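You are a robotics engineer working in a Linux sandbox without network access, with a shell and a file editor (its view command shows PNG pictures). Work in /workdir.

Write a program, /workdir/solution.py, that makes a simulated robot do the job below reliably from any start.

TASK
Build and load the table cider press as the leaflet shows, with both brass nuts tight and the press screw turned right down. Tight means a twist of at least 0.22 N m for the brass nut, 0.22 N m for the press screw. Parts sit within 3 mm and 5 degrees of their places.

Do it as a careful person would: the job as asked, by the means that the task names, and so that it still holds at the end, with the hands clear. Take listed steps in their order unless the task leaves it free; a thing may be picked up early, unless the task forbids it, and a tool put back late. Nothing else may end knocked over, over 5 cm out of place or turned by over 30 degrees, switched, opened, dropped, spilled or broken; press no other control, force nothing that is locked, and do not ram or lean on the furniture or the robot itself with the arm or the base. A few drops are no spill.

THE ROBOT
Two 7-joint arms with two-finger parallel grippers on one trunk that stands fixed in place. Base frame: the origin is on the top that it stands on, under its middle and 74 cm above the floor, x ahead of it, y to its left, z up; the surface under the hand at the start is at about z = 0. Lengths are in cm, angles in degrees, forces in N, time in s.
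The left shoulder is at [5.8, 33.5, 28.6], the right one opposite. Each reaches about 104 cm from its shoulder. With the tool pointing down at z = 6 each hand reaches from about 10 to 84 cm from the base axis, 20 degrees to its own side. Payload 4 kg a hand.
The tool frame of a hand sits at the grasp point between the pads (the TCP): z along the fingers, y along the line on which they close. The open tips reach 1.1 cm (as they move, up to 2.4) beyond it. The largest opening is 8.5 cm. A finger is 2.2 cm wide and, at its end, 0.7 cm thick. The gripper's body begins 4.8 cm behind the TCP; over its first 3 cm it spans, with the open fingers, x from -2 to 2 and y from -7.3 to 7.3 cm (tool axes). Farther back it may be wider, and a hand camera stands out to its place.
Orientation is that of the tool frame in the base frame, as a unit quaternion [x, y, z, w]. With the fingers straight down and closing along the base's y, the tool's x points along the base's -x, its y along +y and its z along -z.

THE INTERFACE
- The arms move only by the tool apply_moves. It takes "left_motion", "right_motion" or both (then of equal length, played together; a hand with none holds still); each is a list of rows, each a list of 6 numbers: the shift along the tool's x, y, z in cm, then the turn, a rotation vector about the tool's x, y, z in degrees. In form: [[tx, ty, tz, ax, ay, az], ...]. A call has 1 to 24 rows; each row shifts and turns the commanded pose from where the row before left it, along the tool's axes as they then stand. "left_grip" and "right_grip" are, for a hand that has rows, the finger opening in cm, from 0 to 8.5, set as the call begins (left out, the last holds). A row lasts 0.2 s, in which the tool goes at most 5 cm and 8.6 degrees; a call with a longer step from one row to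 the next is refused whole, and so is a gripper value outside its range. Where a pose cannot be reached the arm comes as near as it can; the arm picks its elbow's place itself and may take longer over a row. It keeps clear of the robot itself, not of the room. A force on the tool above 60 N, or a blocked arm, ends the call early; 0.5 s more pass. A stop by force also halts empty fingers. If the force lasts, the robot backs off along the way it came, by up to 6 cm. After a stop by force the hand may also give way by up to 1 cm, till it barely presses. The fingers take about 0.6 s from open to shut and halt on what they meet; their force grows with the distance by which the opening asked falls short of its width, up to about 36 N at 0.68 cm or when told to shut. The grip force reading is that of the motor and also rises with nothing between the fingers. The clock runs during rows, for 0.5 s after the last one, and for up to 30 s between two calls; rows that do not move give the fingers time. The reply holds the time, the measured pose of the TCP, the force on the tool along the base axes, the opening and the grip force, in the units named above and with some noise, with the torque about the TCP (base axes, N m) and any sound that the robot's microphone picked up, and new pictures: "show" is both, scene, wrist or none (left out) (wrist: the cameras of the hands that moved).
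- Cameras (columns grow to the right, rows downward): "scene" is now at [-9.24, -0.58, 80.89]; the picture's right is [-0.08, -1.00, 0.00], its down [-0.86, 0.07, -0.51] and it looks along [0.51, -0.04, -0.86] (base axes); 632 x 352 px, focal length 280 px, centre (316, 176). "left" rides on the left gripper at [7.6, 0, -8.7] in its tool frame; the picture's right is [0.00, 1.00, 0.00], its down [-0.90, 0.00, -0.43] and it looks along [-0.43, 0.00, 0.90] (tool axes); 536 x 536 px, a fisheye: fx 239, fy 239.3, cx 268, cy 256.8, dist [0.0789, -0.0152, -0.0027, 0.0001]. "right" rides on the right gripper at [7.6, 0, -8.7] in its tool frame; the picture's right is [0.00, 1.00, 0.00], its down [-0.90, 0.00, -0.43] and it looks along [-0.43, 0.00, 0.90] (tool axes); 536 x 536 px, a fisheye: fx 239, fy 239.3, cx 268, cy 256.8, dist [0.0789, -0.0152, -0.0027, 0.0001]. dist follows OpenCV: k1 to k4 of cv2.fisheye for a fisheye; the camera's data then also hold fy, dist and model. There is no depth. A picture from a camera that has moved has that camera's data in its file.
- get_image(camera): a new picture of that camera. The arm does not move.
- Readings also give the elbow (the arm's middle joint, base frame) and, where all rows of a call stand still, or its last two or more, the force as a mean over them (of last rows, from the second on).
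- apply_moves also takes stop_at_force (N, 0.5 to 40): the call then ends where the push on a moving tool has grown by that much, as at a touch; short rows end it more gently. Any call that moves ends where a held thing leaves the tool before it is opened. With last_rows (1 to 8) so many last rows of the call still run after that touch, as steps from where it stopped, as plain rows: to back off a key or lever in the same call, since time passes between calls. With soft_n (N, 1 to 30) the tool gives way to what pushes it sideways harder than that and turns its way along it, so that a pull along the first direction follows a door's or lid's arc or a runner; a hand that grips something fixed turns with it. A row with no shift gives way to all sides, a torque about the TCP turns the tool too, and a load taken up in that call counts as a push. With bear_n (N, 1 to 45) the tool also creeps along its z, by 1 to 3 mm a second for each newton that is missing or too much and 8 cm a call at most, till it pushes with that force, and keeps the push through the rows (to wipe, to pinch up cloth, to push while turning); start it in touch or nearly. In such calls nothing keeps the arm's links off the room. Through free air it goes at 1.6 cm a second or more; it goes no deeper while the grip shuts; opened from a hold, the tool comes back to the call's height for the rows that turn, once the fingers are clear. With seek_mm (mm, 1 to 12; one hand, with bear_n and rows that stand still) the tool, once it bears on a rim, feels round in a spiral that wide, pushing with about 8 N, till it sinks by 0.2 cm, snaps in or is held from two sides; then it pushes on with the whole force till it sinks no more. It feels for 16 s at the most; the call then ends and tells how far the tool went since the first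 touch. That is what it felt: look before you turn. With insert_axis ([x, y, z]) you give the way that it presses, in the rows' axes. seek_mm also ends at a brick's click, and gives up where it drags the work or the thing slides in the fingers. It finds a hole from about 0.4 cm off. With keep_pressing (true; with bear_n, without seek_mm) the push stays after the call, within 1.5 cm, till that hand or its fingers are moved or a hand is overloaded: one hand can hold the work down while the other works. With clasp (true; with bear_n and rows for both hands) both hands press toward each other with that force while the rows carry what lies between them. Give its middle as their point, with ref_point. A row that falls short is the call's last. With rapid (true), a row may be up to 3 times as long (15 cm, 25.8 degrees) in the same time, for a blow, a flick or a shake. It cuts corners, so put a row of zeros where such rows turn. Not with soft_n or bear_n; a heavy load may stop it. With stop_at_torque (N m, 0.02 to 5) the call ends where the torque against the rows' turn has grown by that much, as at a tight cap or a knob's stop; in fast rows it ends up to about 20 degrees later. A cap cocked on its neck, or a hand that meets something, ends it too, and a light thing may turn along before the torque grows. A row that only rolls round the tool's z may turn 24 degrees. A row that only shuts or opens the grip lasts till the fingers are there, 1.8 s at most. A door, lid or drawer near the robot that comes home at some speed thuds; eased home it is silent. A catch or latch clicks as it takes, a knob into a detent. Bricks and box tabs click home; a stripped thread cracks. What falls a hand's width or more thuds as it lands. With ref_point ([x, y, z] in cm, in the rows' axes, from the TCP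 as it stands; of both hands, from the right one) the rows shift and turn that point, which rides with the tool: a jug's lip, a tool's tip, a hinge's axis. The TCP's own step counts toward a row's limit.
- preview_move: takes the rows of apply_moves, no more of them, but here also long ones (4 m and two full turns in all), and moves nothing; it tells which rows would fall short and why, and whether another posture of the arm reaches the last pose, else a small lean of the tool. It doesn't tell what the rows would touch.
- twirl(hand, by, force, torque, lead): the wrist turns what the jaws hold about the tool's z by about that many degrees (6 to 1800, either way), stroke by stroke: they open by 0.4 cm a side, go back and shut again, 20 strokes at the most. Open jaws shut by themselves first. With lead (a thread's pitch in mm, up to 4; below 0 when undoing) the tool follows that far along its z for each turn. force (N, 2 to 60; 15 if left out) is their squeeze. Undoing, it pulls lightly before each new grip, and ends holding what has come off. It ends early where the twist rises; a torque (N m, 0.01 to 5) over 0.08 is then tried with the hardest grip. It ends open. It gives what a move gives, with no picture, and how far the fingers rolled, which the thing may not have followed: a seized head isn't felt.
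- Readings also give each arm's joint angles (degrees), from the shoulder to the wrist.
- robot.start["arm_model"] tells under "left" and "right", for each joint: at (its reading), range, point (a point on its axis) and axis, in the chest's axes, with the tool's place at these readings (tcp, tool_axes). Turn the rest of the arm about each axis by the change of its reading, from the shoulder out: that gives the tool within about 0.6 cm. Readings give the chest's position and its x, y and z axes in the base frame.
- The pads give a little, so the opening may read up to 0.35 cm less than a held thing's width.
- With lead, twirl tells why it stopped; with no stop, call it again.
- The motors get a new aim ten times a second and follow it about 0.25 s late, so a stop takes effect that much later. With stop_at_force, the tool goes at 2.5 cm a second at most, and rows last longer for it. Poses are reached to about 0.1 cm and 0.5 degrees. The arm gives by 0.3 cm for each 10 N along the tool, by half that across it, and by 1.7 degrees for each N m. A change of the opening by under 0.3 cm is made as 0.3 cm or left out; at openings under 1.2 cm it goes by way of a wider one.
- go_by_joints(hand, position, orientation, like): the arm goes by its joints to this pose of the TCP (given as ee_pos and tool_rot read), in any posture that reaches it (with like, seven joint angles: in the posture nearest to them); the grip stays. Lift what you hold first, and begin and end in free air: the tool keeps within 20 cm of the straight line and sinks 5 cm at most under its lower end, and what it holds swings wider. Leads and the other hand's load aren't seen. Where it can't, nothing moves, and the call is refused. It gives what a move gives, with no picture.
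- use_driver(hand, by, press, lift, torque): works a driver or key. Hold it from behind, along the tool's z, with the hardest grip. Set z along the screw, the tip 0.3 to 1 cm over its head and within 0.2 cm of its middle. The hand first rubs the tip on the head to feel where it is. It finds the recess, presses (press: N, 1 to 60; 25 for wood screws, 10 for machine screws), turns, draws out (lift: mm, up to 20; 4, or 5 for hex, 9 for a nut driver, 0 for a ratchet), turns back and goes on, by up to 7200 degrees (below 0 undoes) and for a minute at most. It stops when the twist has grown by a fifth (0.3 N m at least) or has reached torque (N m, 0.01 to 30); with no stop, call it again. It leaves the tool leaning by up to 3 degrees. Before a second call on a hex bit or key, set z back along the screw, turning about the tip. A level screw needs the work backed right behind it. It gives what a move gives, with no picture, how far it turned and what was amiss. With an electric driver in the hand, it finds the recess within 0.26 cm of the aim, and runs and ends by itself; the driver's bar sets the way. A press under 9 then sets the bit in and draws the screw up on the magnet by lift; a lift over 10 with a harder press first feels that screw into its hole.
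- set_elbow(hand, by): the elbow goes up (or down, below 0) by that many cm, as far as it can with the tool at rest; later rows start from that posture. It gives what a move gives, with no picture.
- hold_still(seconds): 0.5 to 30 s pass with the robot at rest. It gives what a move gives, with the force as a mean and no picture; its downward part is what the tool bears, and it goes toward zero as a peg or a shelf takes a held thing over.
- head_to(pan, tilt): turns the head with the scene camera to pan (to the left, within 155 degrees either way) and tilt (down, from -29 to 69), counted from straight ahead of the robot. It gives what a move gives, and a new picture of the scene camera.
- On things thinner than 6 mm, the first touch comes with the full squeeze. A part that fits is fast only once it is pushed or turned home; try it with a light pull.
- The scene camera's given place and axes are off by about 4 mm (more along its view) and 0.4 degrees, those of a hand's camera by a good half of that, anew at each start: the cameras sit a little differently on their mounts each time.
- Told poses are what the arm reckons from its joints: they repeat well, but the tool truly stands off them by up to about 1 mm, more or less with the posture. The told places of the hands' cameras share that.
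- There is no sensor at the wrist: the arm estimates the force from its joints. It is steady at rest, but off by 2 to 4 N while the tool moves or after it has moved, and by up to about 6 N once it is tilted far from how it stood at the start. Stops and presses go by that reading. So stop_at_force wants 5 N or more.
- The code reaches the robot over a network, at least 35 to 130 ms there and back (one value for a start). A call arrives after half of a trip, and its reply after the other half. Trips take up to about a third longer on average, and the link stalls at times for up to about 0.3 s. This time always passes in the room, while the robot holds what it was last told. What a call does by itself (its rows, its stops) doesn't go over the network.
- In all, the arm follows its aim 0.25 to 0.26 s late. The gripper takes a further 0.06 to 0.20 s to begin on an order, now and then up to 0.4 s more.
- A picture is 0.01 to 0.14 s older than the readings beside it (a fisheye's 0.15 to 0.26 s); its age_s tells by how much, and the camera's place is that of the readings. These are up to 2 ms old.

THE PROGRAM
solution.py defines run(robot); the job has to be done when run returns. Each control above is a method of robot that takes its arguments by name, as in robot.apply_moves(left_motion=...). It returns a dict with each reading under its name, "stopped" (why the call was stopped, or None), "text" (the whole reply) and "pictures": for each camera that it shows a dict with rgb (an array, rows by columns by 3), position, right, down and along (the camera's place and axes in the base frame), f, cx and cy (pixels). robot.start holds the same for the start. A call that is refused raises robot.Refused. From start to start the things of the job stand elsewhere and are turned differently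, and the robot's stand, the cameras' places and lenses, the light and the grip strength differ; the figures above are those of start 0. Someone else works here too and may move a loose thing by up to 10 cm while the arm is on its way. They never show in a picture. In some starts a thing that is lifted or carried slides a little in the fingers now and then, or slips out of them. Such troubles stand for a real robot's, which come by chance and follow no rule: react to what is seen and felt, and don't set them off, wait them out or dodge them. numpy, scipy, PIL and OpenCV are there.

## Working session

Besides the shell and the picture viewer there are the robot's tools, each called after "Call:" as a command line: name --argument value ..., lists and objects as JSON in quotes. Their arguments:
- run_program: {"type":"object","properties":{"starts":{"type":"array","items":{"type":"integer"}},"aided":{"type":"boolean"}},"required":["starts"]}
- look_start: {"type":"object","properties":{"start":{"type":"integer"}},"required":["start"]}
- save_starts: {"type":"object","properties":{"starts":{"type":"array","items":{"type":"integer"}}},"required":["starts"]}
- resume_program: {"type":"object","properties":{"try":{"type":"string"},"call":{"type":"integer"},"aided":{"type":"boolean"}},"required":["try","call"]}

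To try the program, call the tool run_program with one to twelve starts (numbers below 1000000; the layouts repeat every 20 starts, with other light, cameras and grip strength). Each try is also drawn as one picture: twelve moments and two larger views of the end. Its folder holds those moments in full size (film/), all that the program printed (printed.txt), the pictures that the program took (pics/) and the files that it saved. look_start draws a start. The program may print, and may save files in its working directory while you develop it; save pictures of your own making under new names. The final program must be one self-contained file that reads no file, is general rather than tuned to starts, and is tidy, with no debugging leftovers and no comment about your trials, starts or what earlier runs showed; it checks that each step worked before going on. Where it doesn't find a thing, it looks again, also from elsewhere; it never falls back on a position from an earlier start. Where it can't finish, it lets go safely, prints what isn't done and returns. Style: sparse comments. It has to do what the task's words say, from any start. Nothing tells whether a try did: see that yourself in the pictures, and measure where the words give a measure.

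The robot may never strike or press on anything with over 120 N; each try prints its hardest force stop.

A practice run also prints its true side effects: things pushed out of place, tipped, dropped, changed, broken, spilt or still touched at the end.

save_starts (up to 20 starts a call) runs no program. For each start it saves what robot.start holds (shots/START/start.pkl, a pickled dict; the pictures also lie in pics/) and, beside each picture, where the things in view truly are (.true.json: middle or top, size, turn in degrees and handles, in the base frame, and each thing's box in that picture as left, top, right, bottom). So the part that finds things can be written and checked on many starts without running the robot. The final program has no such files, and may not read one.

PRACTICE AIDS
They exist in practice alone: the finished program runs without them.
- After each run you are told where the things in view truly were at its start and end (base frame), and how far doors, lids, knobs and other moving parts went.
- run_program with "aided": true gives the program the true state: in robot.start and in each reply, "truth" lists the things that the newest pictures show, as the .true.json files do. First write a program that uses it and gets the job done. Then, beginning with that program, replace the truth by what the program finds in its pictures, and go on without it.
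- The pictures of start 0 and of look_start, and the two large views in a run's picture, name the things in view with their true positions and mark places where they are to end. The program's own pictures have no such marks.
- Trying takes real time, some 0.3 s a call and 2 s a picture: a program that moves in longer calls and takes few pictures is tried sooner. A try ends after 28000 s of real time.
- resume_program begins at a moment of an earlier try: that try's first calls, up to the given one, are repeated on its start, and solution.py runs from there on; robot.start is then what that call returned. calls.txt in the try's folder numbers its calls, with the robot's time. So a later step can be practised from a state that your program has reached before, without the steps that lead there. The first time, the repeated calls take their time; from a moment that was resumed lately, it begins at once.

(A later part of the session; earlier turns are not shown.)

```bash
cd /workdir; sed -n 1,420p src/70_job*
```

```text
# ---------------------------------------------------------------- the job

PATIENCE = 1600  # seconds after which a step is not tried again
NUDGED = [0.6, 0.6, 0, 0, 0, 2]  # how far a touch may shift and turn the base


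class Job:
    def __init__(self, robot):
        self.robot, self.arms = robot, [Arm(robot, side) for side in ('right', 'left')]
        self.world = World([arm.shoulder for arm in self.arms])
        self.planner = Planner(self.world, self.arms)
        self.arm, self.stood, self.unsure, self.tight = self.arms[1], None, [], []
        self.faults = Trouble, robot.Refused, ValueError, IndexError

    @property
    def time(self):
        return max(arm.reading['time'] for arm in self.arms)

    def build(self):
        self.insist(self.survey)
        for step in STEPS:
            self.insist(self.carry_out, step)

    def carry_out(self, step):
        while self.planner.seats(step):
            self.bring(step)
        if step.shape is STAVE:
            self.true_up()
        for thing in self.world.seated(step.shape):
            if step.shape in THREADS and thing not in self.tight:
                self.tighten(thing)

    def insist(self, action, *what):
        began = self.time
        for tries_left in reversed(range(25)):
            try:
                self.recover()
                return action(*what)
            except self.faults as trouble:
                if not tries_left or self.time > began + PATIENCE:
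                    raise
                print('Trying again:', trouble)
                if getattr(trouble, 'place', None) is not None:
                    self.unsure.append(trouble.place)

    def recover(self):
        """Frees the hand and looks at the places where something went wrong."""
        arm = self.arm
        if arm.load and not arm.holding:
            self.world.things.remove(arm.load)
            arm.load = None
        if arm.load:
            held = Grasp(arm.load, arm.load.local, arm.width)
            plan = self.planner.best([held], self.planner.spots(arm.load, self.stood), [arm], arm)
            if not plan:
                raise Trouble(f'no room to set the {arm.load.shape.name} down')
            self.place(plan.seat)
        while self.unsure:
            place = self.unsure[0] * FLAT
            views = self.look_over(place + 9 * heading(np.arange(4) * 90 + self.arm.roll), 31)
            self.world.review(views, (place[:2], 22))
            self.unsure = [other for other in self.unsure if length(other * FLAT - place) > 8]

    def finish(self):
        """Sets down what the hand holds, takes the arms away and tells what is not done."""
        self.unsure = []
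        try:
            self.insist(self.use, None)
        except self.faults:
            arm, held = self.arm, self.arm.holding
            arm.load = None
            if held:
                arm.feel(raised(arm.T, 1 - at(arm.T)[2]), 0.3)
                arm.grip(arm.opening + 2)
            arm.line(raised(arm.T, 12))
        for step in STEPS:
            parts = self.world.seated(step.shape)
            if len(parts) < step.shape.count:
                print(f'Not done: {step.shape.name}, {len(parts)} of {step.shape.count} in place')
            elif step.shape in THREADS and any(part not in self.tight for part in parts):
                print(f'Not done: {step.shape.name} not tight')

    # ------------------------------------------------------------ getting about

    def use(self, arm):
        for other in sorted(self.arms, key=lambda other: other is not self.arm):
            if other is not arm and other.off(other.park) > 5:
                self.arm = other
                self.travel(other.park)
        self.arm = arm or self.arm

    def travel(self, goal, opening=None):
        arm = self.arm
        for _ in range(3):
            path = self.planner.route(arm, goal, max(opening or 0, arm.opening))
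            if arm.follow(path, 3.3 if arm.load else 4.5, opening):
                place = at(arm.T)
                self.planner.failed.append(goal)
                arm.line(path[max(length(at(path) - place).argmin() - 5, 0)], 1.5)
                raise Trouble('the hand met something on its way', place)
            arm.mind_elbow()
            if arm.off(goal) < 0.8:
                return
        self.planner.failed.append(goal)
        raise Trouble('the hand falls short of a pose')

    def look_from(self, goal, opening=None):
        self.travel(goal, opening)
        return self.arm.look()

    def look_over(self, places, height):
        views, arms = [], sorted(self.arms, key=lambda arm: arm is not self.arm)
        costs = np.array([[self.planner.outlook(arm, place, height)[1] for arm in arms] for place in places]) + [0, 1]
        for i, arm in enumerate(arms):
            own = list(places[(costs.argmin(1) == i) & np.isfinite(costs[:, i])])
            while own:
                self.use(arm)
                own.sort(key=lambda place: -length(place - at(arm.T)))
                views.append(self.look_from(self.planner.outlook(arm, own.pop(), height)[0]))
        return views

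    # ------------------------------------------------------------ finding things

    def survey(self):
        world = self.world
        world.things = [thing for thing in world.things if thing.shape in (TABLE, MAST, COLUMN)]
        early = [View(picture) for picture in self.robot.start['pictures'].values()]
        if self.arm.reading is self.robot.start:
            world.find(BASE, early, WORKSPACE)
        if not world.all(BASE):
            world.find(BASE, self.look_over(mesh((30, 48, 66), (-24, 0, 24), [0]), 40), WORKSPACE)
        if not world.all(BASE):
            raise Trouble('the press base is not to be seen')
        *others, base = sorted(world.all(BASE), key=trust)
        world.things = world.without(*others)
        views = [view for arm in self.arms for view in self.calibrate(arm, base)]
        world.find_mat(views + early, WORKSPACE)
        places = np.vstack([mesh((-38, -21, 21, 38), (-9, 9), [0]), mesh((-10, 10), [21], [0])])
        views += self.look_over(carry(world.all(MAT)[0].T, places), 38)
        world.find_mat(views, WORKSPACE)
        world.fence_leaflet(views, WORKSPACE)
        for shape in RING, HOOP, BAG, PLATE, BEAM, RACK, STAVE, HOLDER, NUT, WASHER, SCREW:
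            world.find(shape, views, WORKSPACE)
        self.planner.unseen = []

    def calibrate(self, arm, base):
        """Views of the base from three sides tell how the hand's camera sits on its mount."""
        self.use(arm)
        rolls = np.array([120, 0, -120]) * (1 if arm.roll > 0 else -1)
        views = [self.look_from(arm.upright(at(base.T) * FLAT + 30 * UP, roll) @ pose((-2, 0, 0))) for roll in rolls]
        search(base, views, [], [1.2, 1.2, 0, 0, 0, 4], tries=300)
        fit(base, views, [], [1, 1, 0, 0, 0, 3], reaches=(5, 5, 4, 3, 2, 1.5, 1), calibrate=True)
        base.trust = proof(base, views, []) or 0
        if base.trust < SURE:
            raise Trouble('the press base is not where it seemed to be')
        return views

    def seek(self, shape):
        """Looks for missing parts over all of the mat and round it, from other places each time."""
        shift = np.random.default_rng(round(self.time)).uniform(-6, 6, 3) * FLAT
        places = mesh(range(-45, 46, 18), (-18, 0, 18), [0]) + shift
        self.world.review(self.look_over(carry(self.world.all(MAT)[0].T, places), 30), WORKSPACE)
        if not self.world.loose(shape):
            self.world.misses = []
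            raise Trouble(f'a {shape.name} is not to be found')

    def confirm(self, thing, views):
        """Makes sure of the pose of a thing that is to be taken, and of what stands close to it."""
        world, place = self.world, thing.middle
        score = world.refit(thing, views, CLOSE)
        if score is None:
            return
        needed = max(LIKELY, 0.63 * min(thing.trust, 0.85) * (thing.shape.size > 6))
        if score < max(SURE, needed) or thing.trust < SURE or not thing.flat or thing.shape is NUT:
            other = Thing(thing.shape, thing.T, trust=0)
            world.things.remove(thing)
            if world.locate(other, views, askew=True) > score + 0.03 or lean(inverse(thing.T) @ other.T) > 150:
                thing.T, thing.flat, score = other.T, other.flat, other.trust
            world.things.append(thing)
        if score < needed:
            world.strike(thing)
            raise Trouble(f'the {thing.shape.name} is not where it was', place)
        thing.trust = max(thing.trust, score)
        for other in [other for shape in (STAVE, BAG, SCREW) for other in world.loose(shape) if other is not thing]:
            if other.trust >= SURE and length(other.middle - place) < 14:
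                score = world.refit(other, views)
                if score is not None and score < 0.15:
                    world.things.remove(other)
                    raise Trouble(f'a {other.shape.name} has moved', other.middle)

    # ------------------------------------------------------------ moving parts

    def bring(self, step):
        for _ in range(3):
            if all(thing.trust < LIKELY for thing in self.world.loose(step.shape)):
                self.seek(step.shape)
            plan = self.planner.fetch(step, self.world.loose(step.shape), self.arms, self.arm)
            if not plan:
                self.free(step)
                raise Trouble(f'no way to take the {step.shape.name} where it was')
            seat = self.pick(step, plan)
            self.place(seat)
            if seat.on:
                return
        raise Trouble(f'the {step.shape.name} cannot be held in a way that fits')

    def free(self, step):
        """Pushes a part that the jaws cannot get at into the open or, failing that, looks everything over again."""
        strokes = [self.planner.shove(step, thing) for thing in self.world.loose(step.shape) if thing.trust >= SURE]
        if not any(strokes):
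            self.planner.failed = []
            return self.seek(step.shape)
        _, arm, thing, start, end = min(filter(None, strokes), key=first)
        self.planner.failed.append(start)
        self.use(arm)
        self.travel(raised(start, HOVER), 0)
        self.unsure.append(thing.middle + (at(end) - at(start)) / 2)
        if arm.feel(start, 0.3):
            arm.feel(end, 0.4)
            arm.line(moved(arm.T, unit(at(start) - at(end))), 1)
        arm.line(raised(arm.T, HOVER), 2)

    def approach(self, step, plan):
        """Brings the open hand over the part, and plans again with what it sees there."""
        arm, thing, planner, views = plan.arm, plan.grasp.thing, self.planner, []
        self.use(arm)
        above = planner.peek(arm, plan.grasp)
        if above is not None:
            views.append(self.look_from(above))
            self.confirm(thing, views)
            plan = planner.fetch(step, [thing], [arm], arm)
            if not plan:
                raise Trouble(f'the {thing.shape.name} is hard to get at', thing.middle)
        opening = planner.jaws(plan.grasp, thing.T, planner.obstacles(arm, thing))[1]
        views.append(self.look_from(raised(plan.grasp.tool(), HOVER), opening))
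        self.confirm(thing, views)
        if arm.off(plan.grasp.tool()) > HOVER + 3:
            raise Trouble(f'the {thing.shape.name} lies otherwise than it seemed to')
        if np.isinf(planner.jaws(plan.grasp, thing.T, planner.obstacles(arm, thing), slack=0.15)[0]):
            raise Trouble(f'no room for the fingers at the {thing.shape.name}')
        return plan

    def seize(self, grasp):
        """Comes down on a part, with narrower jaws if they touch on the way, and shuts them.
        Tells whether they have it; if not, they are open again."""
        arm, goal, opening = self.arm, grasp.tool(), self.arm.opening
        if arm.feel(raised(goal, 1.2), 0.5):
            arm.feel(goal, 0.3)
        if arm.off(goal) > 0.35:
            arm.line(raised(arm.T, 0.3), 1, grip=grasp.width + NARROW)
            arm.feel(goal, 0.3)
        if arm.off(goal) > 0.35:
            raise Trouble(f'the fingers do not get down to the {grasp.thing.shape.name}', grasp.thing.middle)
        arm.grip(0)
        missed = abs(arm.opening - grasp.width) > 0.45
        if missed:
            arm.grip(opening)
        return not missed

    def pick(self, step, plan):
        """Takes the part, and tells which seat the grasp is meant for."""
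        arm, thing = plan.arm, plan.grasp.thing
        try:
            plan = self.approach(step, plan)
            if not self.seize(plan.grasp):
                self.world.strike(thing)
                raise Trouble(f'the jaws miss the {thing.shape.name}', thing.middle)
        except Trouble:
            self.planner.failed.append(plan.grasp.tool())
            thing.trust *= 0.75
            raise
        error = inverse(arm.T) @ plan.grasp.tool()
        self.stood, arm.load, arm.width = thing.T, thing, plan.grasp.width
        thing.on, thing.trust, thing.flat = arm, 1, False
        thing.local = pose(at(error) * [1, 0, 1], turn_of(error) * [0, 1, 0]) @ plan.grasp.hold
        arm.line(raised(arm.T, 4.5), 1.5)
        return plan.seat

    def check_hold(self, view, shaken):
        """The hold is taken to be as it was, unless the picture clearly shows that the part has slid or turned.
        A part that is held far from its middle is measured anyway."""
        arm, load = self.arm, self.arm.load
        others, pivot = self.world.without(load), arm.T @ pose((finger_tip(arm.width) - 0.8) * UP)

        def merit(T):
            guess = Thing(load.shape, T)
            fit(guess, [view], others, [0.08, 0.05, 0.08, 0.3, 0.5, 0.3], pivot, CLOSE[2:])
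            return proof(guess, [view], others) or 0

        then, across = -load.T[:3, :3] @ self.stood[2, :3], axis(arm.T, 1)
        ways = np.linspace(-UP, then, 1 + int(angle_between(-UP, then) / 20))
        ways = unit(ways - np.outer(ways @ across, across))
        slid = [moved(load.T, way * slide) for way in ways for slide in (0.3, 0.55, 0.8, 1.1)]
        guesses = [(max(merit(load.T), 0.25) + 0.2, load.T)] + [(merit(T), T) for T in slid]
        for swing_by in (12, 50) * bool(shaken or max(guesses, key=first)[0] < 0.5):
            guess = Thing(load.shape, load.T)
            search(guess, [view], others, [0.5, 0.05, 0.8, 2, swing_by, 2], pivot, 1500)
            fit(guess, [view], others, [0.1, 0.05, 0.1, 1, 2, 1], pivot)
            guesses.append((merit(guess.T) - 0.1, guess.T))
        load.T = max(guesses, key=first)[1]
        if length((load.middle - at(pivot)) * FLAT) > 5:
            guess = Thing(load.shape, load.T)
            search(guess, [view], others, [0.1, 0.05, 0.1, 2, 2, 3.5], pivot)
            fit(guess, [view], others, [0.05, 0.03, 0.05, 1, 1, 2], pivot)
            if (proof(guess, [view], others) or 0) > SURE:
                load.T = guess.T

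    def sight(self, seat, shaken=False):
        """Finds, in one picture, how the part sits in the fingers and where its seat is.
        Tells how wide and how far above the seat the fingers are to let go."""
        arm, thing = self.arm, self.arm.load
        arm.mind_elbow()
        view = arm.look()
        self.check_hold(view, shaken)
        if seat.on:
            before, aim, others = seat.on.T, seat.middle, self.world.without(seat.on)
            if seat.on.shape is RING:
                self.world.follow_ring([view])
            fit(seat.on, [view], others, [0.15, 0.15, 0.15, 0, 0, 1], reaches=CLOSE[1:])
            found = proof(seat.on, [view], others)
            if seat.on.shape is BASE and found is not None and found < SURE:
                found = self.world.track(seat.on, [view], NUDGED)
            seat.on.T = raised(seat.on.T, (at(before) - at(seat.on.T))[2])
            if found is None and length(seat.middle - aim) > 0.15:
                seat.on.T = before
            elif found is not None and found < 0.2:
                seat.on.T = before
                raise Trouble('the press is not where it was', seat.middle)
        held = Grasp(thing, thing.local, arm.width)
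        cost, opening, drop = self.planner.jaws(held, seat.T, self.planner.obstacles(arm), seat.drop, 0.25)
        if np.isinf(cost + arm.effort(held.tool(seat.T))[0]):
            raise Trouble(f'the {thing.shape.name} has shifted in the fingers')
        return opening, drop

    def place(self, seat):
        arm, thing = self.arm, self.arm.load

        def goal(rise):
            return raised(seat.T @ inverse(thing.local), rise)

        def height():
            return (thing.middle - seat.middle)[2]

        self.travel(goal(seat.above))
        for attempt in range(4):
            opening, drop = self.sight(seat, attempt > 0)
            if attempt == 0:
                arm.line(goal(height()), 2)
                if arm.feel(goal(seat.entry + 1), 0.5):
                    opening, drop = self.sight(seat)
            for rise in seat.entry + np.array([0.6, 0.3]):
                if height() > rise + 0.1:
                    arm.feel(goal(rise), 0.3)
            arm.feel(goal(drop or -0.15), 0.25)
            for spiral, caught in (1.5, drop + 0.3), (4, max(drop + 0.3, seat.entry - 0.5)):
                if attempt and seat.entry and height() > caught:
                    arm.send([STILL] * 4, bear_n=8, seek_mm=spiral, insert_axis=(-arm.T[2, :3]).tolist())
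                    arm.feel(raised(arm.T, (drop or -0.15) - height()), 0.25)
            guided = attempt and thing.shape is not NUT and height() < 0.6 * seat.entry
            if height() < drop + 0.3 or guided or not seat.entry:
                return self.release(seat, opening)
            if height() > seat.entry - 0.3:
                thing.T = raised(thing.T, seat.entry - height())
            arm.line(raised(arm.T, seat.entry + 0.9 - height()), 1)
        raise Trouble(f'the {thing.shape.name} does not go in', seat.middle)

    def release(self, seat, opening):
        """Lets go, and checks that the part has stayed at its seat."""
        arm, thing, world = self.arm, self.arm.load, self.world
        arm.load = None
        thing.attach(seat.on)
        thing.T, thing.flat = seat.T, True
        arm.grip(opening)
        arm.line(raised(arm.T, HOVER), 2)
        views, others = [arm.look()], world.without(thing)
        for second in False, True:
            if second:
                views += self.look_over(thing.middle * FLAT + 7 * heading(np.array([45, 225])), at(seat.T)[2] + 24)
            seen = Thing(thing.shape, seat.T)
            fit(seen, views, others, [0.15, 0.15, 0.15 if second else 0.02, 1.5, 1.5, 3], seat.T, CLOSE[1:])
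            miss = inverse(seat.T) @ seen.T
            if (proof(seen, views, others) or 0) > LIKELY and length(at(miss)) < 0.21 and lean(miss) < 4:
                thing.T = seen.T if thing.shape is STAVE else turned(moved(seat.T, (seen.middle - seat.middle) * FLAT),
                                                                     turn_of(seen.T @ inverse(seat.T)) * UP)
                return
        if thing.shape is NUT:
            self.gauge(thing, views)
        world.things.remove(thing)
        thing.attach(None)
        if world.locate(thing, views, askew=True) > LIKELY:
            world.things.append(thing)
        raise Trouble(f'the {thing.shape.name} is not in its place', None if thing in world.things else seat.middle)

    def true_up(self):
        """Draws the foot ring back into line by its staves, as long as one of its slots is well out of place."""
        world, planner, (base,), (ring,) = self.world, self.planner, self.world.all(BASE), self.world.all(RING)
        for strokes_left in reversed(range(7)):
            views = self.look_over(carry(base.T, mesh([0], (-5, 5), [0])), 32)
            world.track(base, views, NUDGED)
            world.follow_ring(views, 3)
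            ring.T = raised(ring.T, (at(base.T @ STEPS[0].places[0]) - at(ring.T))[2])
            errors = {stave: (nearest(at(base.T @ SLOTS), stave.middle) - nearest(at(ring.T @ SLOTS), stave.middle))
                      * FLAT for stave in world.seated(STAVE)}
            staves = sorted(errors, key=lambda stave: -length(errors[stave]))
            if length(errors[staves[0]]) < (0.18 if strokes_left > 2 else 0.26):
                return
            plans = (planner.best(list(planner.grasps(stave)), [Seat(STAVE, stave.T)], self.arms, self.arm)
                     for stave in staves if not by_post(stave, base))
            plan = next(filter(None, plans), None)
            if plan and strokes_left:
                self.drag(plan, errors[plan.grasp.thing])
        print('Not done: foot ring, out of line')

    def drag(self, plan, by):
        """Moves the foot ring by a stave that stands in it."""
        arm, stave = plan.arm, plan.grasp.thing
        opening = self.planner.jaws(plan.grasp, stave.T, self.planner.obstacles(arm, stave))[1]
        self.use(arm)
```

```bash
cd /workdir; cat src/40_world*; sed -n 420,489p src/70_job*
```

```text
# ---------------------------------------------------------------- what stands where

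TABLE = Obstacle([Block(400, 400, -10, 0)])
MAST = Obstacle([Drum(4.8, 0, 5), Drum(3.1, 5, 10), Block(16, 5, 9.7, 12), Drum(1.7, 12, 80)])
COLUMN = Obstacle([Drum(4.6, 0, 22), Drum(6, 22, 36)], bulk=[Drum(5.6, 0, 22), Drum(6.8, 22, 36)])
WORKSPACE = np.array([48, -2]), 58
SURE, LIKELY = 0.47, 0.3
CLOSE = (6, 4, 3, 2, 1.5, 1)
trust = operator.attrgetter('trust')


def floors_for(shape):
    return [STICK_TOP] * (shape is WASHER) + [MAT_TOP] + [0] * (shape in PARTS)


class World:
    def __init__(self, shoulders):
        self.things = [Thing(TABLE, pose()), Thing(MAST, pose())] + [Thing(COLUMN, pose(p * FLAT)) for p in shoulders]
        self.misses, self.leaflet = [], np.zeros((1, 2), np.float32)

    def all(self, shape):
        return [thing for thing in self.things if thing.shape is shape]

    def loose(self, shape):
        return [thing for thing in self.all(shape) if not thing.on]

    def seated(self, shape):
        return [thing for thing in self.all(shape) if isinstance(thing.on, Thing)]

    def missing(self, shapes):
        return [shape for shape in shapes if sum(thing.trust >= SURE for thing in self.all(shape)) < shape.count]

    def without(self, *things):
        return [thing for thing in self.things if thing not in things]

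    def floor(self, points):
        """The height of the mat or the table under the points."""
        on_mat = [(abs(carry(inverse(mat.T), points)) < MAT.hull.max(0))[..., :2].all(-1) for mat in self.all(MAT)]
        return MAT_TOP * on_mat[0] if on_mat else np.full(points.shape[:-1], MAT_TOP)

    def floors_under(self, thing):
        floors = set(self.floor(thing.hull))
        return list(floors) + [STICK_TOP] * (thing.shape is WASHER and MAT_TOP in floors)

    def taken(self, thing, least=0):
        """Whether much of the thing lies inside others that are trusted at least so much."""
        core = carry(thing.T, thing.shape.patches[:, 0] - 0.12 * thing.shape.patches[:, 1])
        others = [other for other in self.without(thing) if other.shape not in (TABLE, MAT) and other.trust >= least]
        return (Solids(others, bulk=True).distance(core) < 0.1).mean() > 0.4

    def credit(self, thing):
        """A find counts for less far from the mat, in the leaflet's drawings and where the hand found nothing."""
        misses = sum(shape is thing.shape and length(place - thing.middle) < 2 for shape, place in self.misses)
        away = Solids(self.all(MAT), bulk=True).distance(thing.middle * FLAT, 40) if self.all(MAT) else 0
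        drawn = cv2.pointPolygonTest(self.leaflet, thing.middle[:2].tolist(), False) > 0
        return 0.85 ** misses * np.interp(away, [12, 40], [1, 0.6]) * (not drawn)

    def laid(self, thing):
        """The thing set flat on the nearest floor."""
        up, middle = thing.T[2, :3], pose(thing.shape.middle)
        i = abs(up).argmax()
        T = turned(thing.T @ middle, swing(axis(thing.T, i) * np.sign(up[i]), UP)) @ inverse(middle)
        rise = np.array(self.floors_under(thing)) - carry(T, thing.shape.hull)[:, 2].min()
        return Thing(thing.shape, raised(T, rise[abs(rise).argmin()]), flat=True)

    def refit(self, thing, views, reaches=(3, 2, 1.5, 1)):
        """Corrects a known pose. Tells how well the views bear it out, or None if they hide the thing."""
        views, others = best_views(views, thing.middle), self.without(thing)
        if not views:
            return None
        fit(thing, views, others, [0.3, 0.3, 0, 0, 0, 4] if thing.flat else [0.1, 0.1, 0.04, 0.7, 0.7, 2],
            reaches=reaches)
        return proof(thing, views, others)

    def track(self, thing, views, spread):
        """Looks for a known thing within a spread of its pose. Tells how well the views bear it out there."""
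        others = [other for other in self.without(thing) if other.on is not thing]
        search(thing, views[:3], others, spread, thing.T, 1500)
        fit(thing, views, self.without(thing), np.multiply(spread, 0.3), thing.T)
        return proof(thing, views, self.without(thing)) or 0

    def follow_ring(self, views, wide=1):
        """The foot ring is free to slide and turn. Its staves show where it is when they hide the ring itself."""
        (ring,), staves = self.all(RING), self.seated(STAVE)
        search(ring, views, self.without(ring), wide * np.array([0.2, 0.2, 0, 0, 0, 3]), None, 200 * wide ** 2, staves)
        fit(ring, views, self.without(ring), [0.15, 0.15, 0.15, 0, 0, 2], reaches=CLOSE[1:], riders=staves)

    def locate(self, thing, views, askew=False):
        """Corrects a rough pose, that may be far askew or overturned. Tells how well the views bear it out."""
        views, new = best_views(views, thing.middle), thing not in self.things
        others = [other for other in self.without(thing) if other.trust >= SURE]

        def with_collar(nut):
            found = proof(Thing(COLLAR, nut.T), views, others + [nut])
            buried = Solids(others, bulk=True).distance(carry(nut.T, np.array([[0.65, 0, 0.3]])))[0] < 0
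            return nut.trust + 0.4 * (0.25 if found is None else found) - buried

        best = Thing(thing.shape, thing.T, trust=0)
        if views:
            best = self.settle(best, views, others, askew, new)
        if views and askew and thing.shape is NUT and best.trust < SURE + 0.1:
            best = max(best, self.settle(self.on_rim(thing, views, others), views, others, False, new), key=trust)
        if thing.shape is NUT and best.trust > 0.2:
            best = max(best, self.settle(Thing(NUT, best.T @ OVERTURN), views, others, askew, new), key=with_collar)
        thing.T, thing.flat, thing.trust = best.T, best.flat, best.trust * self.credit(best)
        return thing.trust

    def on_rim(self, nut, views, others):
        """The likeliest way in which a nut stands on its rim, about where it seems to be."""
        ways = pose(nut.middle) @ spin(np.arange(0, 180, 30)) @ NUT.rests[1] @ pose(-NUT.middle)
        guesses = [self.laid(Thing(NUT, T)) for T in ways]
        for guess in guesses:
            search(guess, views[:3], others, [0.9, 0.9, 0, 0, 0, 17], None, 400)
            fit(guess, views, others, [0.2, 0.2, 0, 0, 0, 4])
        return max(guesses, key=lambda guess: proof(guess, views, others) or 0)

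    def settle(self, thing, views, others, askew, new):
        """The thing fitted freely or, where that is about as good, flat on the floor."""
        if askew or thing.shape is RING:
            yaw = 180 / thing.shape.turns if thing.shape.turns > 4 else 6
            spread = [0.4, 0.4, 0.4 * askew, 11 * askew, 11 * askew, yaw]
            search(thing, views[:3], others, spread, thing.T @ pose(thing.shape.middle), 1000 if askew else 200)
        fit(thing, views, others, [0.3, 0.3, 0.2, 2, 2, 8], reaches=(4, 3, 2, 1.5, 1))
        flat, sunk = self.laid(thing), max(0, self.floor(thing.hull).min() - thing.hull[:, 2].min())
        thing.trust = (proof(thing, views, others, new) or 0) * np.interp(sunk, [0.3, 0.6], [1, 0.7])
        thing.T = raised(thing.T, sunk)
        if thing.shape in FIXTURES or length(flat.hull - thing.hull).max() < 0.9:
            fit(flat, views, others, [0.3, 0.3, 0, 0, 0, 4])
            flat.trust = proof(flat, views, others, new) or 0
            if thing.shape in FIXTURES or flat.trust > thing.trust - 0.05:
                return flat
        return thing

    def find(self, shape, views, region):
        """Adds those things of a shape that are missing and that the views show. Doubtful ones stand in for
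        missing ones until those are found."""
        doubtful = []
        for rest, floor in itertools.product(shape.rests, floors_for(shape)):
            while self.missing([shape]) and self.scan(shape, rest, floor, views, region, doubtful):
                pass
        tries = 4 * (shape in PARTS)
        for thing in sorted(doubtful, key=trust)[::-1] * bool(self.missing([shape])):
            if tries and not self.taken(thing):
                tries, other = tries - 1, Thing(shape, thing.T)
                if self.locate(other, views, askew=True) > thing.trust + 0.03:
                    thing = other
            if thing.trust > LIKELY and not self.taken(thing):
                self.things.append(thing)
        if shape in PARTS and self.missing([shape]):
            self.find_strays(shape, views, region)
        keep = shape.count + bool(self.missing([shape]))
        self.things = self.without(*sorted(self.all(shape), key=trust)[:-keep])
        if shape is WASHER:
            self.add_stick()

    def find_strays(self, shape, views, region):
        sure = [thing for thing in self.things if thing.trust >= SURE]
        for view in views:
            view.explain(sure)
        for T in stray_poses(shape, views, sure, region):
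            thing = Thing(shape, T, trust=0)
            if self.locate(thing, views, askew=True) > LIKELY and not self.taken(thing, thing.trust):
                self.add(thing)
            if not self.missing([shape]):
                break

    def add(self, thing):
        self.things.append(thing)
        self.things = [other for other in self.things if other.trust >= min(SURE, thing.trust) or not self.taken(other)]

    def strike(self, thing):
        self.things.remove(thing)
        self.misses.append((thing.shape, thing.middle))

    def add_stick(self):
        for a, b in itertools.combinations([w.middle for w in self.loose(WASHER) if w.middle[2] > STICK_TOP], 2):
            if abs(length(b - a) - 6) < 1 and not self.all(STICK):
                self.things.append(Thing(STICK, level((a + b) / 2 * FLAT, bearing(b - a))))

    def review(self, views, region):
        """Brings what stands in a region up to date."""
        gone = []
        for thing in [thing for shape in FIXTURES + PARTS for thing in self.loose(shape)]:
            if (abs(thing.middle[:2] - region[0]) < region[1]).all():
                score = self.refit(thing, views)
                if thing.shape is BASE and score is not None and score < SURE:
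                    score = self.track(thing, best_views(views, thing.middle), [1.5, 1.5, 0, 0, 0, 8])
                if score is not None and score < min(LIKELY, 0.7 * thing.trust):
                    gone.append(thing)
        base, = self.all(BASE)
        self.things = self.without(*gone)
        if base in gone:
            self.follow_base(base, views, region)
        for shape in self.missing(FIXTURES[1:] + PARTS):
            if shape in PARTS or any(thing.shape is shape for thing in gone):
                self.find(shape, views, region)

    def follow_base(self, base, views, region):
        """Finds the base where it has gone to, with all that is built on it."""
        alone = World([])
        alone.things += self.all(MAT)
        alone.find(BASE, views, region)
        for found in sorted(alone.all(BASE), key=trust)[-1:]:
            base.T = found.T @ spin(180 * (axis(found.T, 0) @ axis(base.T, 0) < 0))
        self.things.append(base)

    def scan(self, shape, rest, floor, views, region, doubtful):
        """Tries the likeliest places of one way to rest. Tells whether that gave a sure find."""
        sure = [thing for thing in self.things if thing.trust >= SURE]
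        for view in views:
            view.explain(sure)
        failures, found = 0, False
        for T in likely_poses(shape, rest, floor, views, region):
            thing = Thing(shape, T, trust=0)
            if failures > 3 or not self.missing([shape]):
                break
            if floor in self.floors_under(thing) and self.credit(thing) and not self.taken(thing, SURE):
                if self.locate(thing, views) < SURE:
                    doubtful.append(thing)
                    failures += 1
                elif not self.taken(thing, SURE):
                    self.add(thing)
                    found = True
        return found

    def find_mat(self, views, region):
        plan = Map(views, MAT_TOP, 2, ['teal'], region)
        inside = mesh(*[np.arange(-half, half, 0.5) for half in MAT.hull.max(0)[:2]], [0])
        cover = np.array([plan.spread(plan.tints['teal'], carry(spin(yaw), inside), 1) for yaw in range(180)])
        yaw, row, column = np.unravel_index(cover.argmax(), cover.shape)
        mat = Thing(MAT, level(plan.place([column, row]) * FLAT, yaw), flat=True)
        fit(mat, views, self.without(*self.all(MAT)), [0.5, 0.5, 0, 0, 0, 1], reaches=(6, 4, 3, 2))
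        self.things = self.without(*self.all(MAT)) + [mat]

    def fence_leaflet(self, views, region):
        """Puts walls round and across the large white sheet, as it shows on the table."""
        plan = Map(views, 0, 2, ['white'], region)
        pixels = np.argwhere(plan.tints['white'] > 0.4)
        pixels = pixels[Solids(self.without(*self.all(TABLE)), bulk=True).distance(plan.place(pixels[:, ::-1])) > 2]
        mask = np.zeros(plan.field.shape, np.uint8)
        mask[tuple(pixels.T)] = 1
        for how, size in (cv2.MORPH_OPEN, 2), (cv2.MORPH_CLOSE, 9), (cv2.MORPH_OPEN, 9):
            mask = cv2.morphologyEx(mask, how, np.ones((size, size)))
        outlines = cv2.findContours(mask, cv2.RETR_EXTERNAL, cv2.CHAIN_APPROX_SIMPLE)[0]
        for outline in sorted(outlines, key=cv2.contourArea)[-1:]:
            corners = plan.place(cv2.approxPolyDP(cv2.convexHull(outline), 2, True)[:, 0])
            self.leaflet = corners[:, :2].astype(np.float32)
            rows, columns = np.nonzero(cv2.fillConvexPoly(0 * mask, cv2.convexHull(outline), 1))
            bars = [plan.place(np.column_stack([columns, rows])[rows == row][[0, -1]]) for row in np.unique(rows)[4::8]]
            for a, b in [*zip(corners, np.roll(corners, 1, 0)), *bars]:
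                wall = Obstacle([Block(0.1, 0.1, -1, 0)], bulk=[Block(length(b - a), 1, 0, 26)])
                self.things.append(Thing(wall, level((a + b) / 2, bearing(b - a))))
        self.use(arm)
        self.travel(raised(plan.grasp.tool(), HOVER), opening)
        if self.seize(plan.grasp):
            arm.feel(moved(plan.grasp.tool(), by + SLOT_PLAY * unit(by)), 0.15)
            arm.grip(opening)
            stave.on.T = moved(stave.on.T, by / 2)
        arm.line(raised(arm.T, HOVER), 2)

    # ------------------------------------------------------------ threads

    def gauge(self, thing, views):
        """Finds how high a threaded part stands, and tells whether the views show it.
        Only a nut that is upside down gets lower than its thread allows."""
        before, (base,) = thing.T, self.world.all(BASE)
        if self.world.track(thing, views, [0.8, 0.8, 1.3, 0, 0, 30]) < LIKELY:
            thing.T = before
            return False
        if thing.shape is NUT and (at(thing.T) - at(base.T))[2] < THREADS[NUT][1] - 0.3:
            thing.attach(None)
            thing.T = thing.T @ OVERTURN
            raise Trouble('a brass nut is upside down')
        return True

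    def tighten(self, thing):
        lead, home = THREADS[thing.shape]
        point, _, width, bite, _ = thing.shape.grips[0]
        world, base = self.world, self.world.all(BASE)[0]

        def over(arm, roll, rise):
            return arm.upright(at(thing.T) + (point[2] + finger_tip(width) - bite + rise) * UP, roll)

        def measure(rolls):
            views = [self.look_from(over(arm, roll, 4), width + 1.8) for roll in rolls]
            if not self.gauge(thing, views):
                raise Trouble(f'the {thing.shape.name} is not to be seen', thing.middle)
            seen = thing.T
            world.refit(base, views, CLOSE)
            thing.T = seen

        arm = min(self.arms, key=lambda arm: arm.effort(over(arm, 0, 0), HOVER)[0] + (arm is not self.arm))
        self.use(arm)
        measure((90, -90))
        goal = over(arm, 0, 0)
        goal = turned(goal, UP * wrap(bearing(axis(thing.T, 0)) - bearing(axis(goal, 0)), 60))
        self.travel(raised(goal, 2.5))
        try:
            if not (arm.feel(raised(goal, 1), 0.4) and arm.feel(goal, 0.25)):
                raise Trouble(f'the fingers do not get down to the {thing.shape.name}')
            stops = []
            while len(stops) < 7 and sum(map(bool, stops)) < 2:
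                stops.append(arm.call('twirl', hand=arm.side, by=720, lead=lead, torque=TORQUE) or '')
                if length((at(arm.T) - at(goal)) * FLAT) > 0.6:
                    raise Trouble(f'the hand has strayed from the {thing.shape.name}', thing.middle)
        finally:
            arm.grip(width + 1.8)
            arm.line(raised(arm.T, 4), 2)
        measure((-90, 90))
        if 'torque asked for' not in stops[-1] or (at(thing.T) - at(base.T))[2] > home + 0.3:
            raise Trouble(f'the {thing.shape.name} is not down and tight')
        self.tight.append(thing)


def run(robot):
    job = Job(robot)
    try:
        job.build()
    except job.faults as trouble:
        print('Stopping:', trouble)
    finally:
        job.finish()
```

```bash
cd /workdir; cat rp.py; ls runs/028_start129 runs/028_start139; cat runs/028_start139/printed.txt | head -60; cat runs/028_start129/printed.txt | head -40; nproc
```

```text
# offline replay helpers for dev runs
from dev import *
import json
from PIL import Image
RESUME=''
_d=open('/workdir/debug.py').read(); exec(_d[:_d.index('def true_near')].replace("def log(","def _log("))
_S=survey(20)[0]['start']
class _R: start=_S; Refused=Exception
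def camtool(p):
    u,_,v=np.linalg.svd(np.column_stack([p[k] for k in ('right','down','along')])); T=np.eye(4); T[:3,:3]=u@v; T[:3,3]=p['position']; return T
_a=Arm(_R,'left'); CAM=inverse(_a.T)@camtool(_S['pictures']['left'])
def pics(run):
    out=[]
    for f in sorted(glob.glob(f'/workdir/runs/{run}/pics/*.json')):
        if 'true' in f or 'scene' in f: continue
        p=json.load(open(f)); p['file']=f[:-5]; p['side']=f[:-5].split('_')[-1]; p['n']=int(os.path.basename(f).split('_')[0]); p['tool']=camtool(p)@inverse(CAM); out.append(p)
    return sorted(out,key=lambda p:p['n'])
def setup(run,n):
    job=Job(_R); unstate(job,load(f'/workdir/runs/{run}/state{n}.pkl')); return job
def view_of(job,p,opening):
    a=[x for x in job.arms if x.side==p['side']][0]; r=dict(a.reading); r[a.side+'_ee_pos']=at(p['tool']); r[a.side+'_tool_rot']=Rotation.from_matrix(p['tool'][:3,:3]).as_quat(); r[a.side+'_opening']=opening; a.reading=r
    q=dict(p); q['rgb']=np.array(Image.open(p['file']+'.png').convert('RGB'))
    for k in ('position','right','down','along'): q[k]=np.array(q[k])
    return View(q,a.mount,p['tool'],opening)
def first_state(run): return min(int(os.path.basename(f)[5:-4]) for f in glob.glob(f'/workdir/runs/{run}/state*.pkl'))
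def survey_views(run,n=16):
    job=setup(run,first_state(run)); P=[p for p in pics(run) if p['n']>0][:n]
    return job,[view_of(job,p,8.5) for p in P]
def truth0(run):
    f=sorted(glob.glob(f'/workdir/runs/{run}/pics/*scene*.true.json'))
    return json.load(open(f[0])) if f else None
def by_call(run):
    """pictures by call number"""
    C=[l.split() for l in open(f'/workdir/runs/{run}/calls.txt')]; P={p['n']:p for p in pics(run)}; out={}; k=0
    for c in C:
        k+=3 if c[-1]=='set_elbow' else 1
        if k in P: out[int(c[0])]=P[k]
    return out
runs/028_start129:
calls.txt
film
film.png
pics
printed.txt
solution.py
state37.pkl
state999.pkl

runs/028_start139:
calls.txt
film
film.png
pics
printed.txt
solution.py
state37.pkl
state999.pkl
Trying again: the foot ring slipped out
Trying again: the stave is not in its place
Trying again: the stave slipped out
Trying again: no way to take the stave where it was
Trying again: no way to take the stave where it was
Trying again: no way to take the stave where it was
Trying again: no way to take the stave where it was
Trying again: no way to take the stave where it was
Trying again: no way to take the stave where it was
Trying again: no way to take the stave where it was
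Trying again: no way to take the stave where it was
Trying again: no way to take the stave where it was
Trying again: no way to take the stave where it was
Trying again: no way to take the stave where it was
Trying again: no way to take the stave where it was
Stopping: no way to take the stave where it was
Not done: stave, 9 of 10 in place
Not done: top hoop, 0 of 1 in place
Not done: pulp bag, 0 of 1 in place
Not done: pressing plate, 0 of 1 in place
Not done: beam, 0 of 1 in place
Not done: washer, 0 of 2 in place
Not done: brass nut, 0 of 2 in place
Not done: press screw, 0 of 1 in place
Trying again: no way to take the stave where it was
Trying again: no way to take the stave where it was
Trying again: no way to take the stave where it was
Trying again: no way to take the stave where it was
Trying again: no way to take the stave where it was
Trying again: no way to take the stave where it was
Trying again: no way to take the stave where it was
Trying again: no way to take the stave where it was
Trying again: no way to take the stave where it was
Trying again: no way to take the stave where it was
Trying again: no way to take the stave where it was
Trying again: no way to take the stave where it was
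Trying again: the hand falls short of a pose
Trying again: no way to take the stave where it was
Trying again: no way to take the stave where it was
Trying again: no way to take the stave where it was
Trying again: no way to take the stave where it was
Trying again: no way to take the stave where it was
Stopping: no way to take the stave where it was
Not done: stave, 9 of 10 in place
Not done: top hoop, 0 of 1 in place
Not done: pulp bag, 0 of 1 in place
Not done: pressing plate, 0 of 1 in place
Not done: beam, 0 of 1 in place
Not done: washer, 0 of 2 in place
Not done: brass nut, 0 of 2 in place
Not done: press screw, 0 of 1 in place
2
```

```bash
cd /workdir; cat src/50_arm* src/25_kit*
```

```text
# ---------------------------------------------------------------- arms

STILL = np.zeros(6)
TOUCH = 6.5
CAMERA = np.array([7.6, 0, -8.7])


class Arm:
    """One arm with its hand. T is the tool's measured pose, and every move is reckoned from it."""

    def __init__(self, robot, side):
        self.robot, self.side, self.reading = robot, side, robot.start
        self.mount, self.load, self.width = np.zeros(6), None, 0
        model = robot.start['arm_model'][side]
        points = np.vstack([model['point'], model['tcp']]) + robot.start['chest position']
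        axes, links = np.array(model['axis']), np.diff(points[[1, 3, 5, 7]], axis=0)
        self.shoulder = np.r_[points[0, :2], points[1, 2]]
        self.upper, self.fore, self.hand = length(links)
        self.sense = np.sign(axes[6] @ links[2])
        self.park = self.upright(self.shoulder + [24, 20 * np.sign(self.shoulder[1]), 9], 0)

    @property
    def T(self):
        turn = Rotation.from_quat(self.reading[self.side + '_tool_rot']).as_rotvec(degrees=True)
        return pose(self.reading[self.side + '_ee_pos'], turn)

    @property
    def opening(self):
        return self.reading[self.side + '_opening']

    @property
    def roll(self):
        return self.sense * self.reading[self.side + '_joint angles'][6]

    @property
    def holding(self):
        return self.load is not None and self.width >= 0.15

    def posture(self, T):
        """Joint angles with the elbow on top, and how far (cm) the pose lies inside the arm's reach."""
        z = axis(T, 2)
        span = at(T) - self.hand * z - self.shoulder
        far, out = length(span), heading(bearing(span))
        reach = np.clip(far, self.upper - self.fore + 0.1, self.upper + self.fore - 0.1)
        bend = np.arccos((reach ** 2 - self.upper ** 2 - self.fore ** 2) / (2 * self.upper * self.fore))
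        rise = np.radians(angle_between(span, UP)) - np.arcsin(self.fore * np.sin(bend) / reach)
        fore = np.sin(rise + bend)[..., None] * out + np.cos(rise + bend)[..., None] * UP
        hinge, wrist = np.cross(UP, out), unit(np.cross(fore, z))

        def round_about(a, b, c):
            return np.degrees(np.arctan2((np.cross(a, b) * c).sum(-1), (a * b).sum(-1)))

        q = np.stack([bearing(span), np.degrees(rise), 0 * far, np.degrees(bend), round_about(hinge, wrist, fore),
                      angle_between(fore, z), round_about(-wrist, axis(T, 1), z)], -1)
        by_mast = self.shoulder + out * np.clip(-out @ self.shoulder, 0, length(span * FLAT))[..., None]
        room = np.min([far - 25.5, self.upper + self.fore - 1.2 - far, length(span * FLAT) - 12,
                       (112 - q[..., 5]) / 4, (q[..., 5] - 10) / 4, (135 - abs(q[..., 4])) / 4,
                       (112 - abs(q[..., 0])) / 4, length(by_mast * FLAT) - 9.5], 0)
        return q, room

    def effort(self, T, rise=0):
        """What it costs to work at these poses and so far above them, and the last joint's angle there."""
        (q, room), (higher, room_above) = self.posture(T), self.posture(raised(T, rise))
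        room, roll = np.minimum(room, room_above), np.maximum(abs(q[..., 6]), abs(higher[..., 6]))
        tilt = 180 - lean(T)
        cost = 0.04 * tilt + 0.3 * (4 - room).clip(0) + 0.03 * (roll - 125).clip(0)
        return np.where((room > 0) & (roll < 155) & (tilt < 56), cost, np.inf), q[..., 6]

    def upright(self, place, roll):
        """The tool pointing down at a place, with the last joint at an angle."""
        return down(place, self.posture(down(place, 0))[0][6] - roll)

    def inward(self, T):
        """The level direction in which the wrist comes to the middle of its reach."""
        span = (at(T) - self.hand * axis(T, 2) - self.shoulder) * FLAT
        return unit(span) * np.sign(42 - length(span))[..., None]

    def sweep(self, places, goal):
        """Poses along a line of places; the tool turns between the second and the last but one of them, the
        way round that keeps the last joint off its stops."""
        start = self.T
        leans = [swing(-UP, axis(T, 2)) for T in (start, goal)]
        yaws = [bearing(axis(turned(T, -s), 0)) for T, s in zip((start, goal), leans)]
        q0, q1 = self.posture(start)[0], self.posture(goal)[0]
        q0[6] = self.roll + wrap(q0[6] - self.roll)
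        expected = (q1 - q0)[0] - (q1 - q0)[6]
        yaw = expected + wrap(yaws[1] - yaws[0] - expected)
        places = np.array(places)
        gaps = length(np.diff(places, axis=0))
        share = np.r_[0, gaps[1:-1] + 1e-3, 0]
        share /= share.sum()
        cost = np.maximum(gaps, share * (abs(yaw) + length(leans[1] - leans[0])) / 4) + 1e-6
        knots = np.r_[0, np.cumsum(cost)]
        s = np.unique(np.r_[np.linspace(0, knots[-1], int(knots[-1] / 1.5) + 2), knots])
        part = np.interp(s, knots, np.r_[0, np.cumsum(share)])
        line = np.stack([np.interp(s, knots, c) for c in places.T], -1)
        path = turned(down(line, yaws[0] + part * yaw), leans[0] + part[:, None] * (leans[1] - leans[0]))
        rolls = np.unwrap(np.r_[q0[6], self.posture(path)[0][:, 6]], period=360)[1:]
        limit = max(160, abs(rolls[0]))
        return path @ spin(rolls.clip(-limit, limit) - rolls)

    def call(self, control, **options):
        self.reading = getattr(self.robot, control)(**options)
        stopped = self.reading['stopped']
        if self.load and self.opening < max(self.width - 0.55, 0.15):
            self.width = 0 if 'left the tool' in (stopped or '') else self.opening
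            mishap = 'has turned in the fingers' if self.holding else 'slipped out'
            raise Trouble(f'the {self.load.shape.name} {mishap}', self.load.middle)
        return stopped

    def send(self, rows, grip=None, **options):
        options[self.side + '_motion'] = np.array(rows, float).tolist()
        if grip is not None:
            options[self.side + '_grip'] = float(np.clip(grip, 0, 8.5))
        return self.call('apply_moves', **options)

    def follow(self, path, step, grip=None, **options):
        """Runs along the poses for as long as the arm keeps to them, slower at the ends and round corners.
        Tells why, if it was stopped on the way."""
        steps = inverse(path[:-1]) @ path[1:]
        turns, shifts = turn_of(steps), length(at(steps))
        spans = np.maximum(shifts / step, length(turns) / 8.2) + 1e-9
        knots = np.r_[0, np.cumsum(spans)]
        if step > 1:
            ways, kept = np.diff(at(path), axis=0), shifts > 0.01
            bends = knots[1:][kept][:-1][angle_between(ways[kept][:-1], ways[kept][1:]) > 30]
            away = abs(knots[1:] - spans / 2 - np.r_[0, bends, knots[-1]][:, None]).min(0)
            knots = np.r_[0, np.cumsum(spans / np.minimum(0.3 + 0.6 * away, 1))]
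        s = np.linspace(0, knots[-1], int(knots[-1]) + 2)
        i = np.minimum(np.searchsorted(knots, s, 'right') - 1, len(steps) - 1)
        part = ((s - knots[i]) / (knots[i + 1] - knots[i]))[:, None]
        poses = path[i] @ pose(at(steps)[i] * part, turns[i] * part)
        steps = inverse(poses[:-1]) @ poses[1:]
        rows = np.hstack([at(steps), turn_of(steps)])
        for done in range(0, len(rows), 24):
            if done and self.off(poses[done]) > 1.5:
                break
            stopped = self.send(rows[done:done + 24], grip, **options)
            if stopped:
                return stopped
        return None

    def line(self, goal, step=3, **options):
        return self.follow(between(self.T, goal), step, **options)

    def feel(self, goal, step):
        """Goes to the goal unless something is in the way; a stop counts once it comes twice at one place."""
        for _ in range(4):
            before = at(self.T)
            if not self.line(goal, step, stop_at_force=TOUCH):
                return True
            if length(at(self.T) - before) < 0.12 or length(at(self.T) - at(goal)) < 0.3:
                break
            step = min(step, 0.2)
        return False

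    def off(self, goal):
        error = inverse(goal) @ self.T
        return max(length(at(error)), length(turn_of(error)) / 5)

    def grip(self, opening):
        self.send([STILL], opening)

    def look(self):
        self.send([STILL] * 2, show='wrist')
        return View(self.reading['pictures'][self.side], self.mount, self.T, self.opening)

    def mind_elbow(self):
        q = self.posture(self.T)[0]
        wanted = self.shoulder + self.upper * axis(spin(q[0]) @ pitch(q[1]), 2)
        if length(wanted - self.reading[self.side + '_elbow']) > 7:
            self.call('set_elbow', hand=self.side, by=20)

    def spheres(self, opening):
        """The hand and what it holds."""
        hand = hand_spheres(opening, min(opening, self.opening))
        if not self.load:
            return hand
        return np.vstack([hand, np.insert(carry(self.load.local, self.load.shape.hull), 3, 0, 1)])


# ---------------------------------------------------------------- the kit

def grips(bearings, height, width, bite, radius=0, cost=0):
    return [(radius * heading(a) + height * UP, a, width, bite, cost) for a in np.array(bearings, float)]


MAT_TOP, STICK_TOP, POST = 1.2, 2.0, 11.0
SLOTS, SLOT_PLAY = spin(np.arange(10) * 36) @ pose((6.6, 0, 0)), 0.07
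ROUND = np.arange(0, 180, 15)

POSTS = [Drum(0.77, 1.8, 15.6, 'steel', x=x) for x in (-POST, POST)]
STUDS = [Drum(0.36, 15.6, 20.1, 'steel', x=x) for x in (-POST, POST)]
TRAY = [Drum(9.23, 1.8, 3.92, 'red', bore=8.78), Drum(8.78, 1.8, 2.4), Block(25.6, 17, 0, 1.7, 'wood')]
BASE = Shape('base', TRAY + POSTS + STUDS, 0.7, turns=2,
             bulk=TRAY + POSTS + STUDS + [Drum(5.35, 2.4, 2.95), Block(3, 25, 1.8, 3.5)])
MAT = Shape('mat', [Block(93.7, 35, 0.95, 1.05, 'teal')], 2, bulk=[Block(93.7, 35, 0, MAT_TOP)], turns=2)
RACK = Shape('rack', [Block(27.1, 2.77, 0, 2.05, 'wood')], 0.8, count=2, turns=2,
             marks=[mark(Block(3.17, 1.05, 0, 2.05, x=5.12 * i), 0.6) for i in range(-2, 3)])
STICK = Obstacle([Block(10, 0.9, MAT_TOP, STICK_TOP)])
HOLDER = Shape('screw holder', [Block(3.38, 3.38, 0, 3.92, 'wood')], 0.4, turns=4,
               marks=[mark(Drum(0.66, 0, 3.92), 0.4)])

RING = Shape('foot ring', [Drum(7.99, 0, 2.14, 'black', bore=5.69)], 0.7, turns=10,
             marks=[mark(Block(0.95, 3.06, 0, 2.14), 0.6, T) for T in SLOTS],
             grips=grips(range(18, 360, 36), 1.65, 2.39, 0.55, 6.87))
STAVE = Shape('stave', [Block(0.91, 3, 0.17, 9.83, 'pale')], 0.3, bulk=[Block(0.9, 3, 0, 10)], count=10, turns=2,
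              rests=[(0, 0, 0), (0, 90, 0), (90, 0, 0)],
              grips=[(z * UP, a, width, 1, cost) for z, cost in ((1, 0), (9, 0), (5, 1), (3, 2.5), (7, 2.5))
                     for a, width in ((0, 0.92), (90, 3))])
HOOP = Shape('top hoop', [Drum(7.8, 0, 1.97, 'red', bore=6.11)], 0.7,
             grips=grips(range(0, 360, 15), 1.3, 1.76, 0.65, 6.97))
BAG = Shape('pulp bag', [Drum(5.35, 0.33, 5.1, 'pale'), Drum(0.96, 6, 7.86, 'pale')], 0.6,
            bulk=[Drum(5.5, 0, 6), Drum(1.05, 6, 7.9)], grips=grips(ROUND, 7, 2.09, 0.65))
PLATE = Shape('pressing plate', [Drum(5.88, 0, 1.4, 'wood'), Drum(2.06, 2, 3.6, 'black')], 0.5,
              bulk=[Drum(5.9, 0, 2), Drum(2.06, 2, 3.9)], grips=grips(ROUND, 3.1, 4.12, 0.7))
BEAM = Shape('beam', [Block(25.34, 3.39, 0, 1.84, 'red')], 0.5, bulk=[Block(25.4, 3.4, 0, 2)], turns=2,
             marks=[mark(Drum(r, 0, 1.84, x=x), 0.2) for r, x in ((0.41, -POST), (0.6, 0), (0.41, POST))],
             grips=[(np.array([x, 0, 1]), 90, 3.4, 0.7, abs(x)) for x in (0, -3, 3)])
WASHER = Shape('washer', [Drum(1.32, 0.1, 0.38, 'steel', bore=0.385)], 0.2, count=2,
               bulk=[Drum(1.3, 0, 0.4, bore=0.45)], grips=grips(ROUND, 0.2, 2.6, 0.55))
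NUT = Shape('brass nut', [Drum(1.625, 0.6, 1.76, 'brass', bore=0.44, lobes=0.174),
                          Drum(0.88, 0, 0.6, 'brass', bore=0.42)], 0.2,
            count=2, turns=6, rests=[(0, 0, 0), (90, 0, 0), (180, 0, 0)],
            marks=[mark(Drum(0.42, 0, 0), 0.2, pitch(180))],
            grips=grips((30, 90, 150), 1, 2.93, 0.65) + grips((0, 60, 120), 1, 3.35, 0.65, cost=2))
COLLAR = Shape('collar', [Drum(0.88, 0, 1.2, 'brass')], 0.15)
OVERTURN = pose(2.36 * UP, (180, 0, 0))  # leaves a nut's body as it is, with the collar on the other side
SCREW = Shape('press screw', [Drum(2.72, 7.72, 9.24, 'black', lobes=0.29), Drum(1.1, 6.88, 7.72),
                              Drum(0.46, 0, 6.88, 'steel')], 0.3, turns=6, rests=[(0, 0, 0), (76, 0, 0)],
              bulk=[Drum(2.78, 7.7, 9.27), Drum(1.1, 6.9, 7.7), Drum(0.5, 0, 6.9)],
              grips=grips(ROUND, 8.5, 5.56, 0.8) + grips(ROUND, 5.5, 1, 0.9, cost=3))

FIXTURES = BASE, RACK, HOLDER
PARTS = RING, HOOP, BAG, PLATE, BEAM, STAVE, SCREW, NUT, WASHER

# A step names the part, what takes it and where, how far above that it enters and from how high it may be let go.
Step = collections.namedtuple('Step', 'shape on places turns entry drop')
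STEPS = [Step(RING, BASE, [pose(2.4 * UP)], 10, 1.5, 0.8),
         Step(STAVE, RING, SLOTS, 2, 2.2, 0.6),
         Step(HOOP, BASE, [pose(10.8 * UP)], 24, 1.6, 0.2),
         Step(BAG, BASE, [pose(2.95 * UP)], 24, 9.85, 0.2),
         Step(PLATE, BASE, [pose(8.95 * UP)], 24, 3.85, 0.2),
         Step(BEAM, BASE, [pose(15.6 * UP)], 2, 4.5, 0.2),
         Step(WASHER, BASE, pose([(-POST, 0, 17.6), (POST, 0, 17.6)]), 24, 2.5, 1.1),
         Step(NUT, BASE, pose([(-POST, 0, 18.7), (POST, 0, 18.7)]), 24, 1.4, 0.2),
         Step(SCREW, BEAM, [pose(-1.8 * UP)], 24, 3.8, 1.1)]

# The pitch (mm) of a thread, and the height over the base at which its part is home.
THREADS = {NUT: (1.25, 18), SCREW: (1.7, 12.8)}
TORQUE = 0.4


def alike(shape, turns):
    poses = list(spin(np.arange(turns) * 360 / turns))
    return poses + [T @ pose(10 * UP, (180, 0, 0)) for T in poses if shape is STAVE]
```

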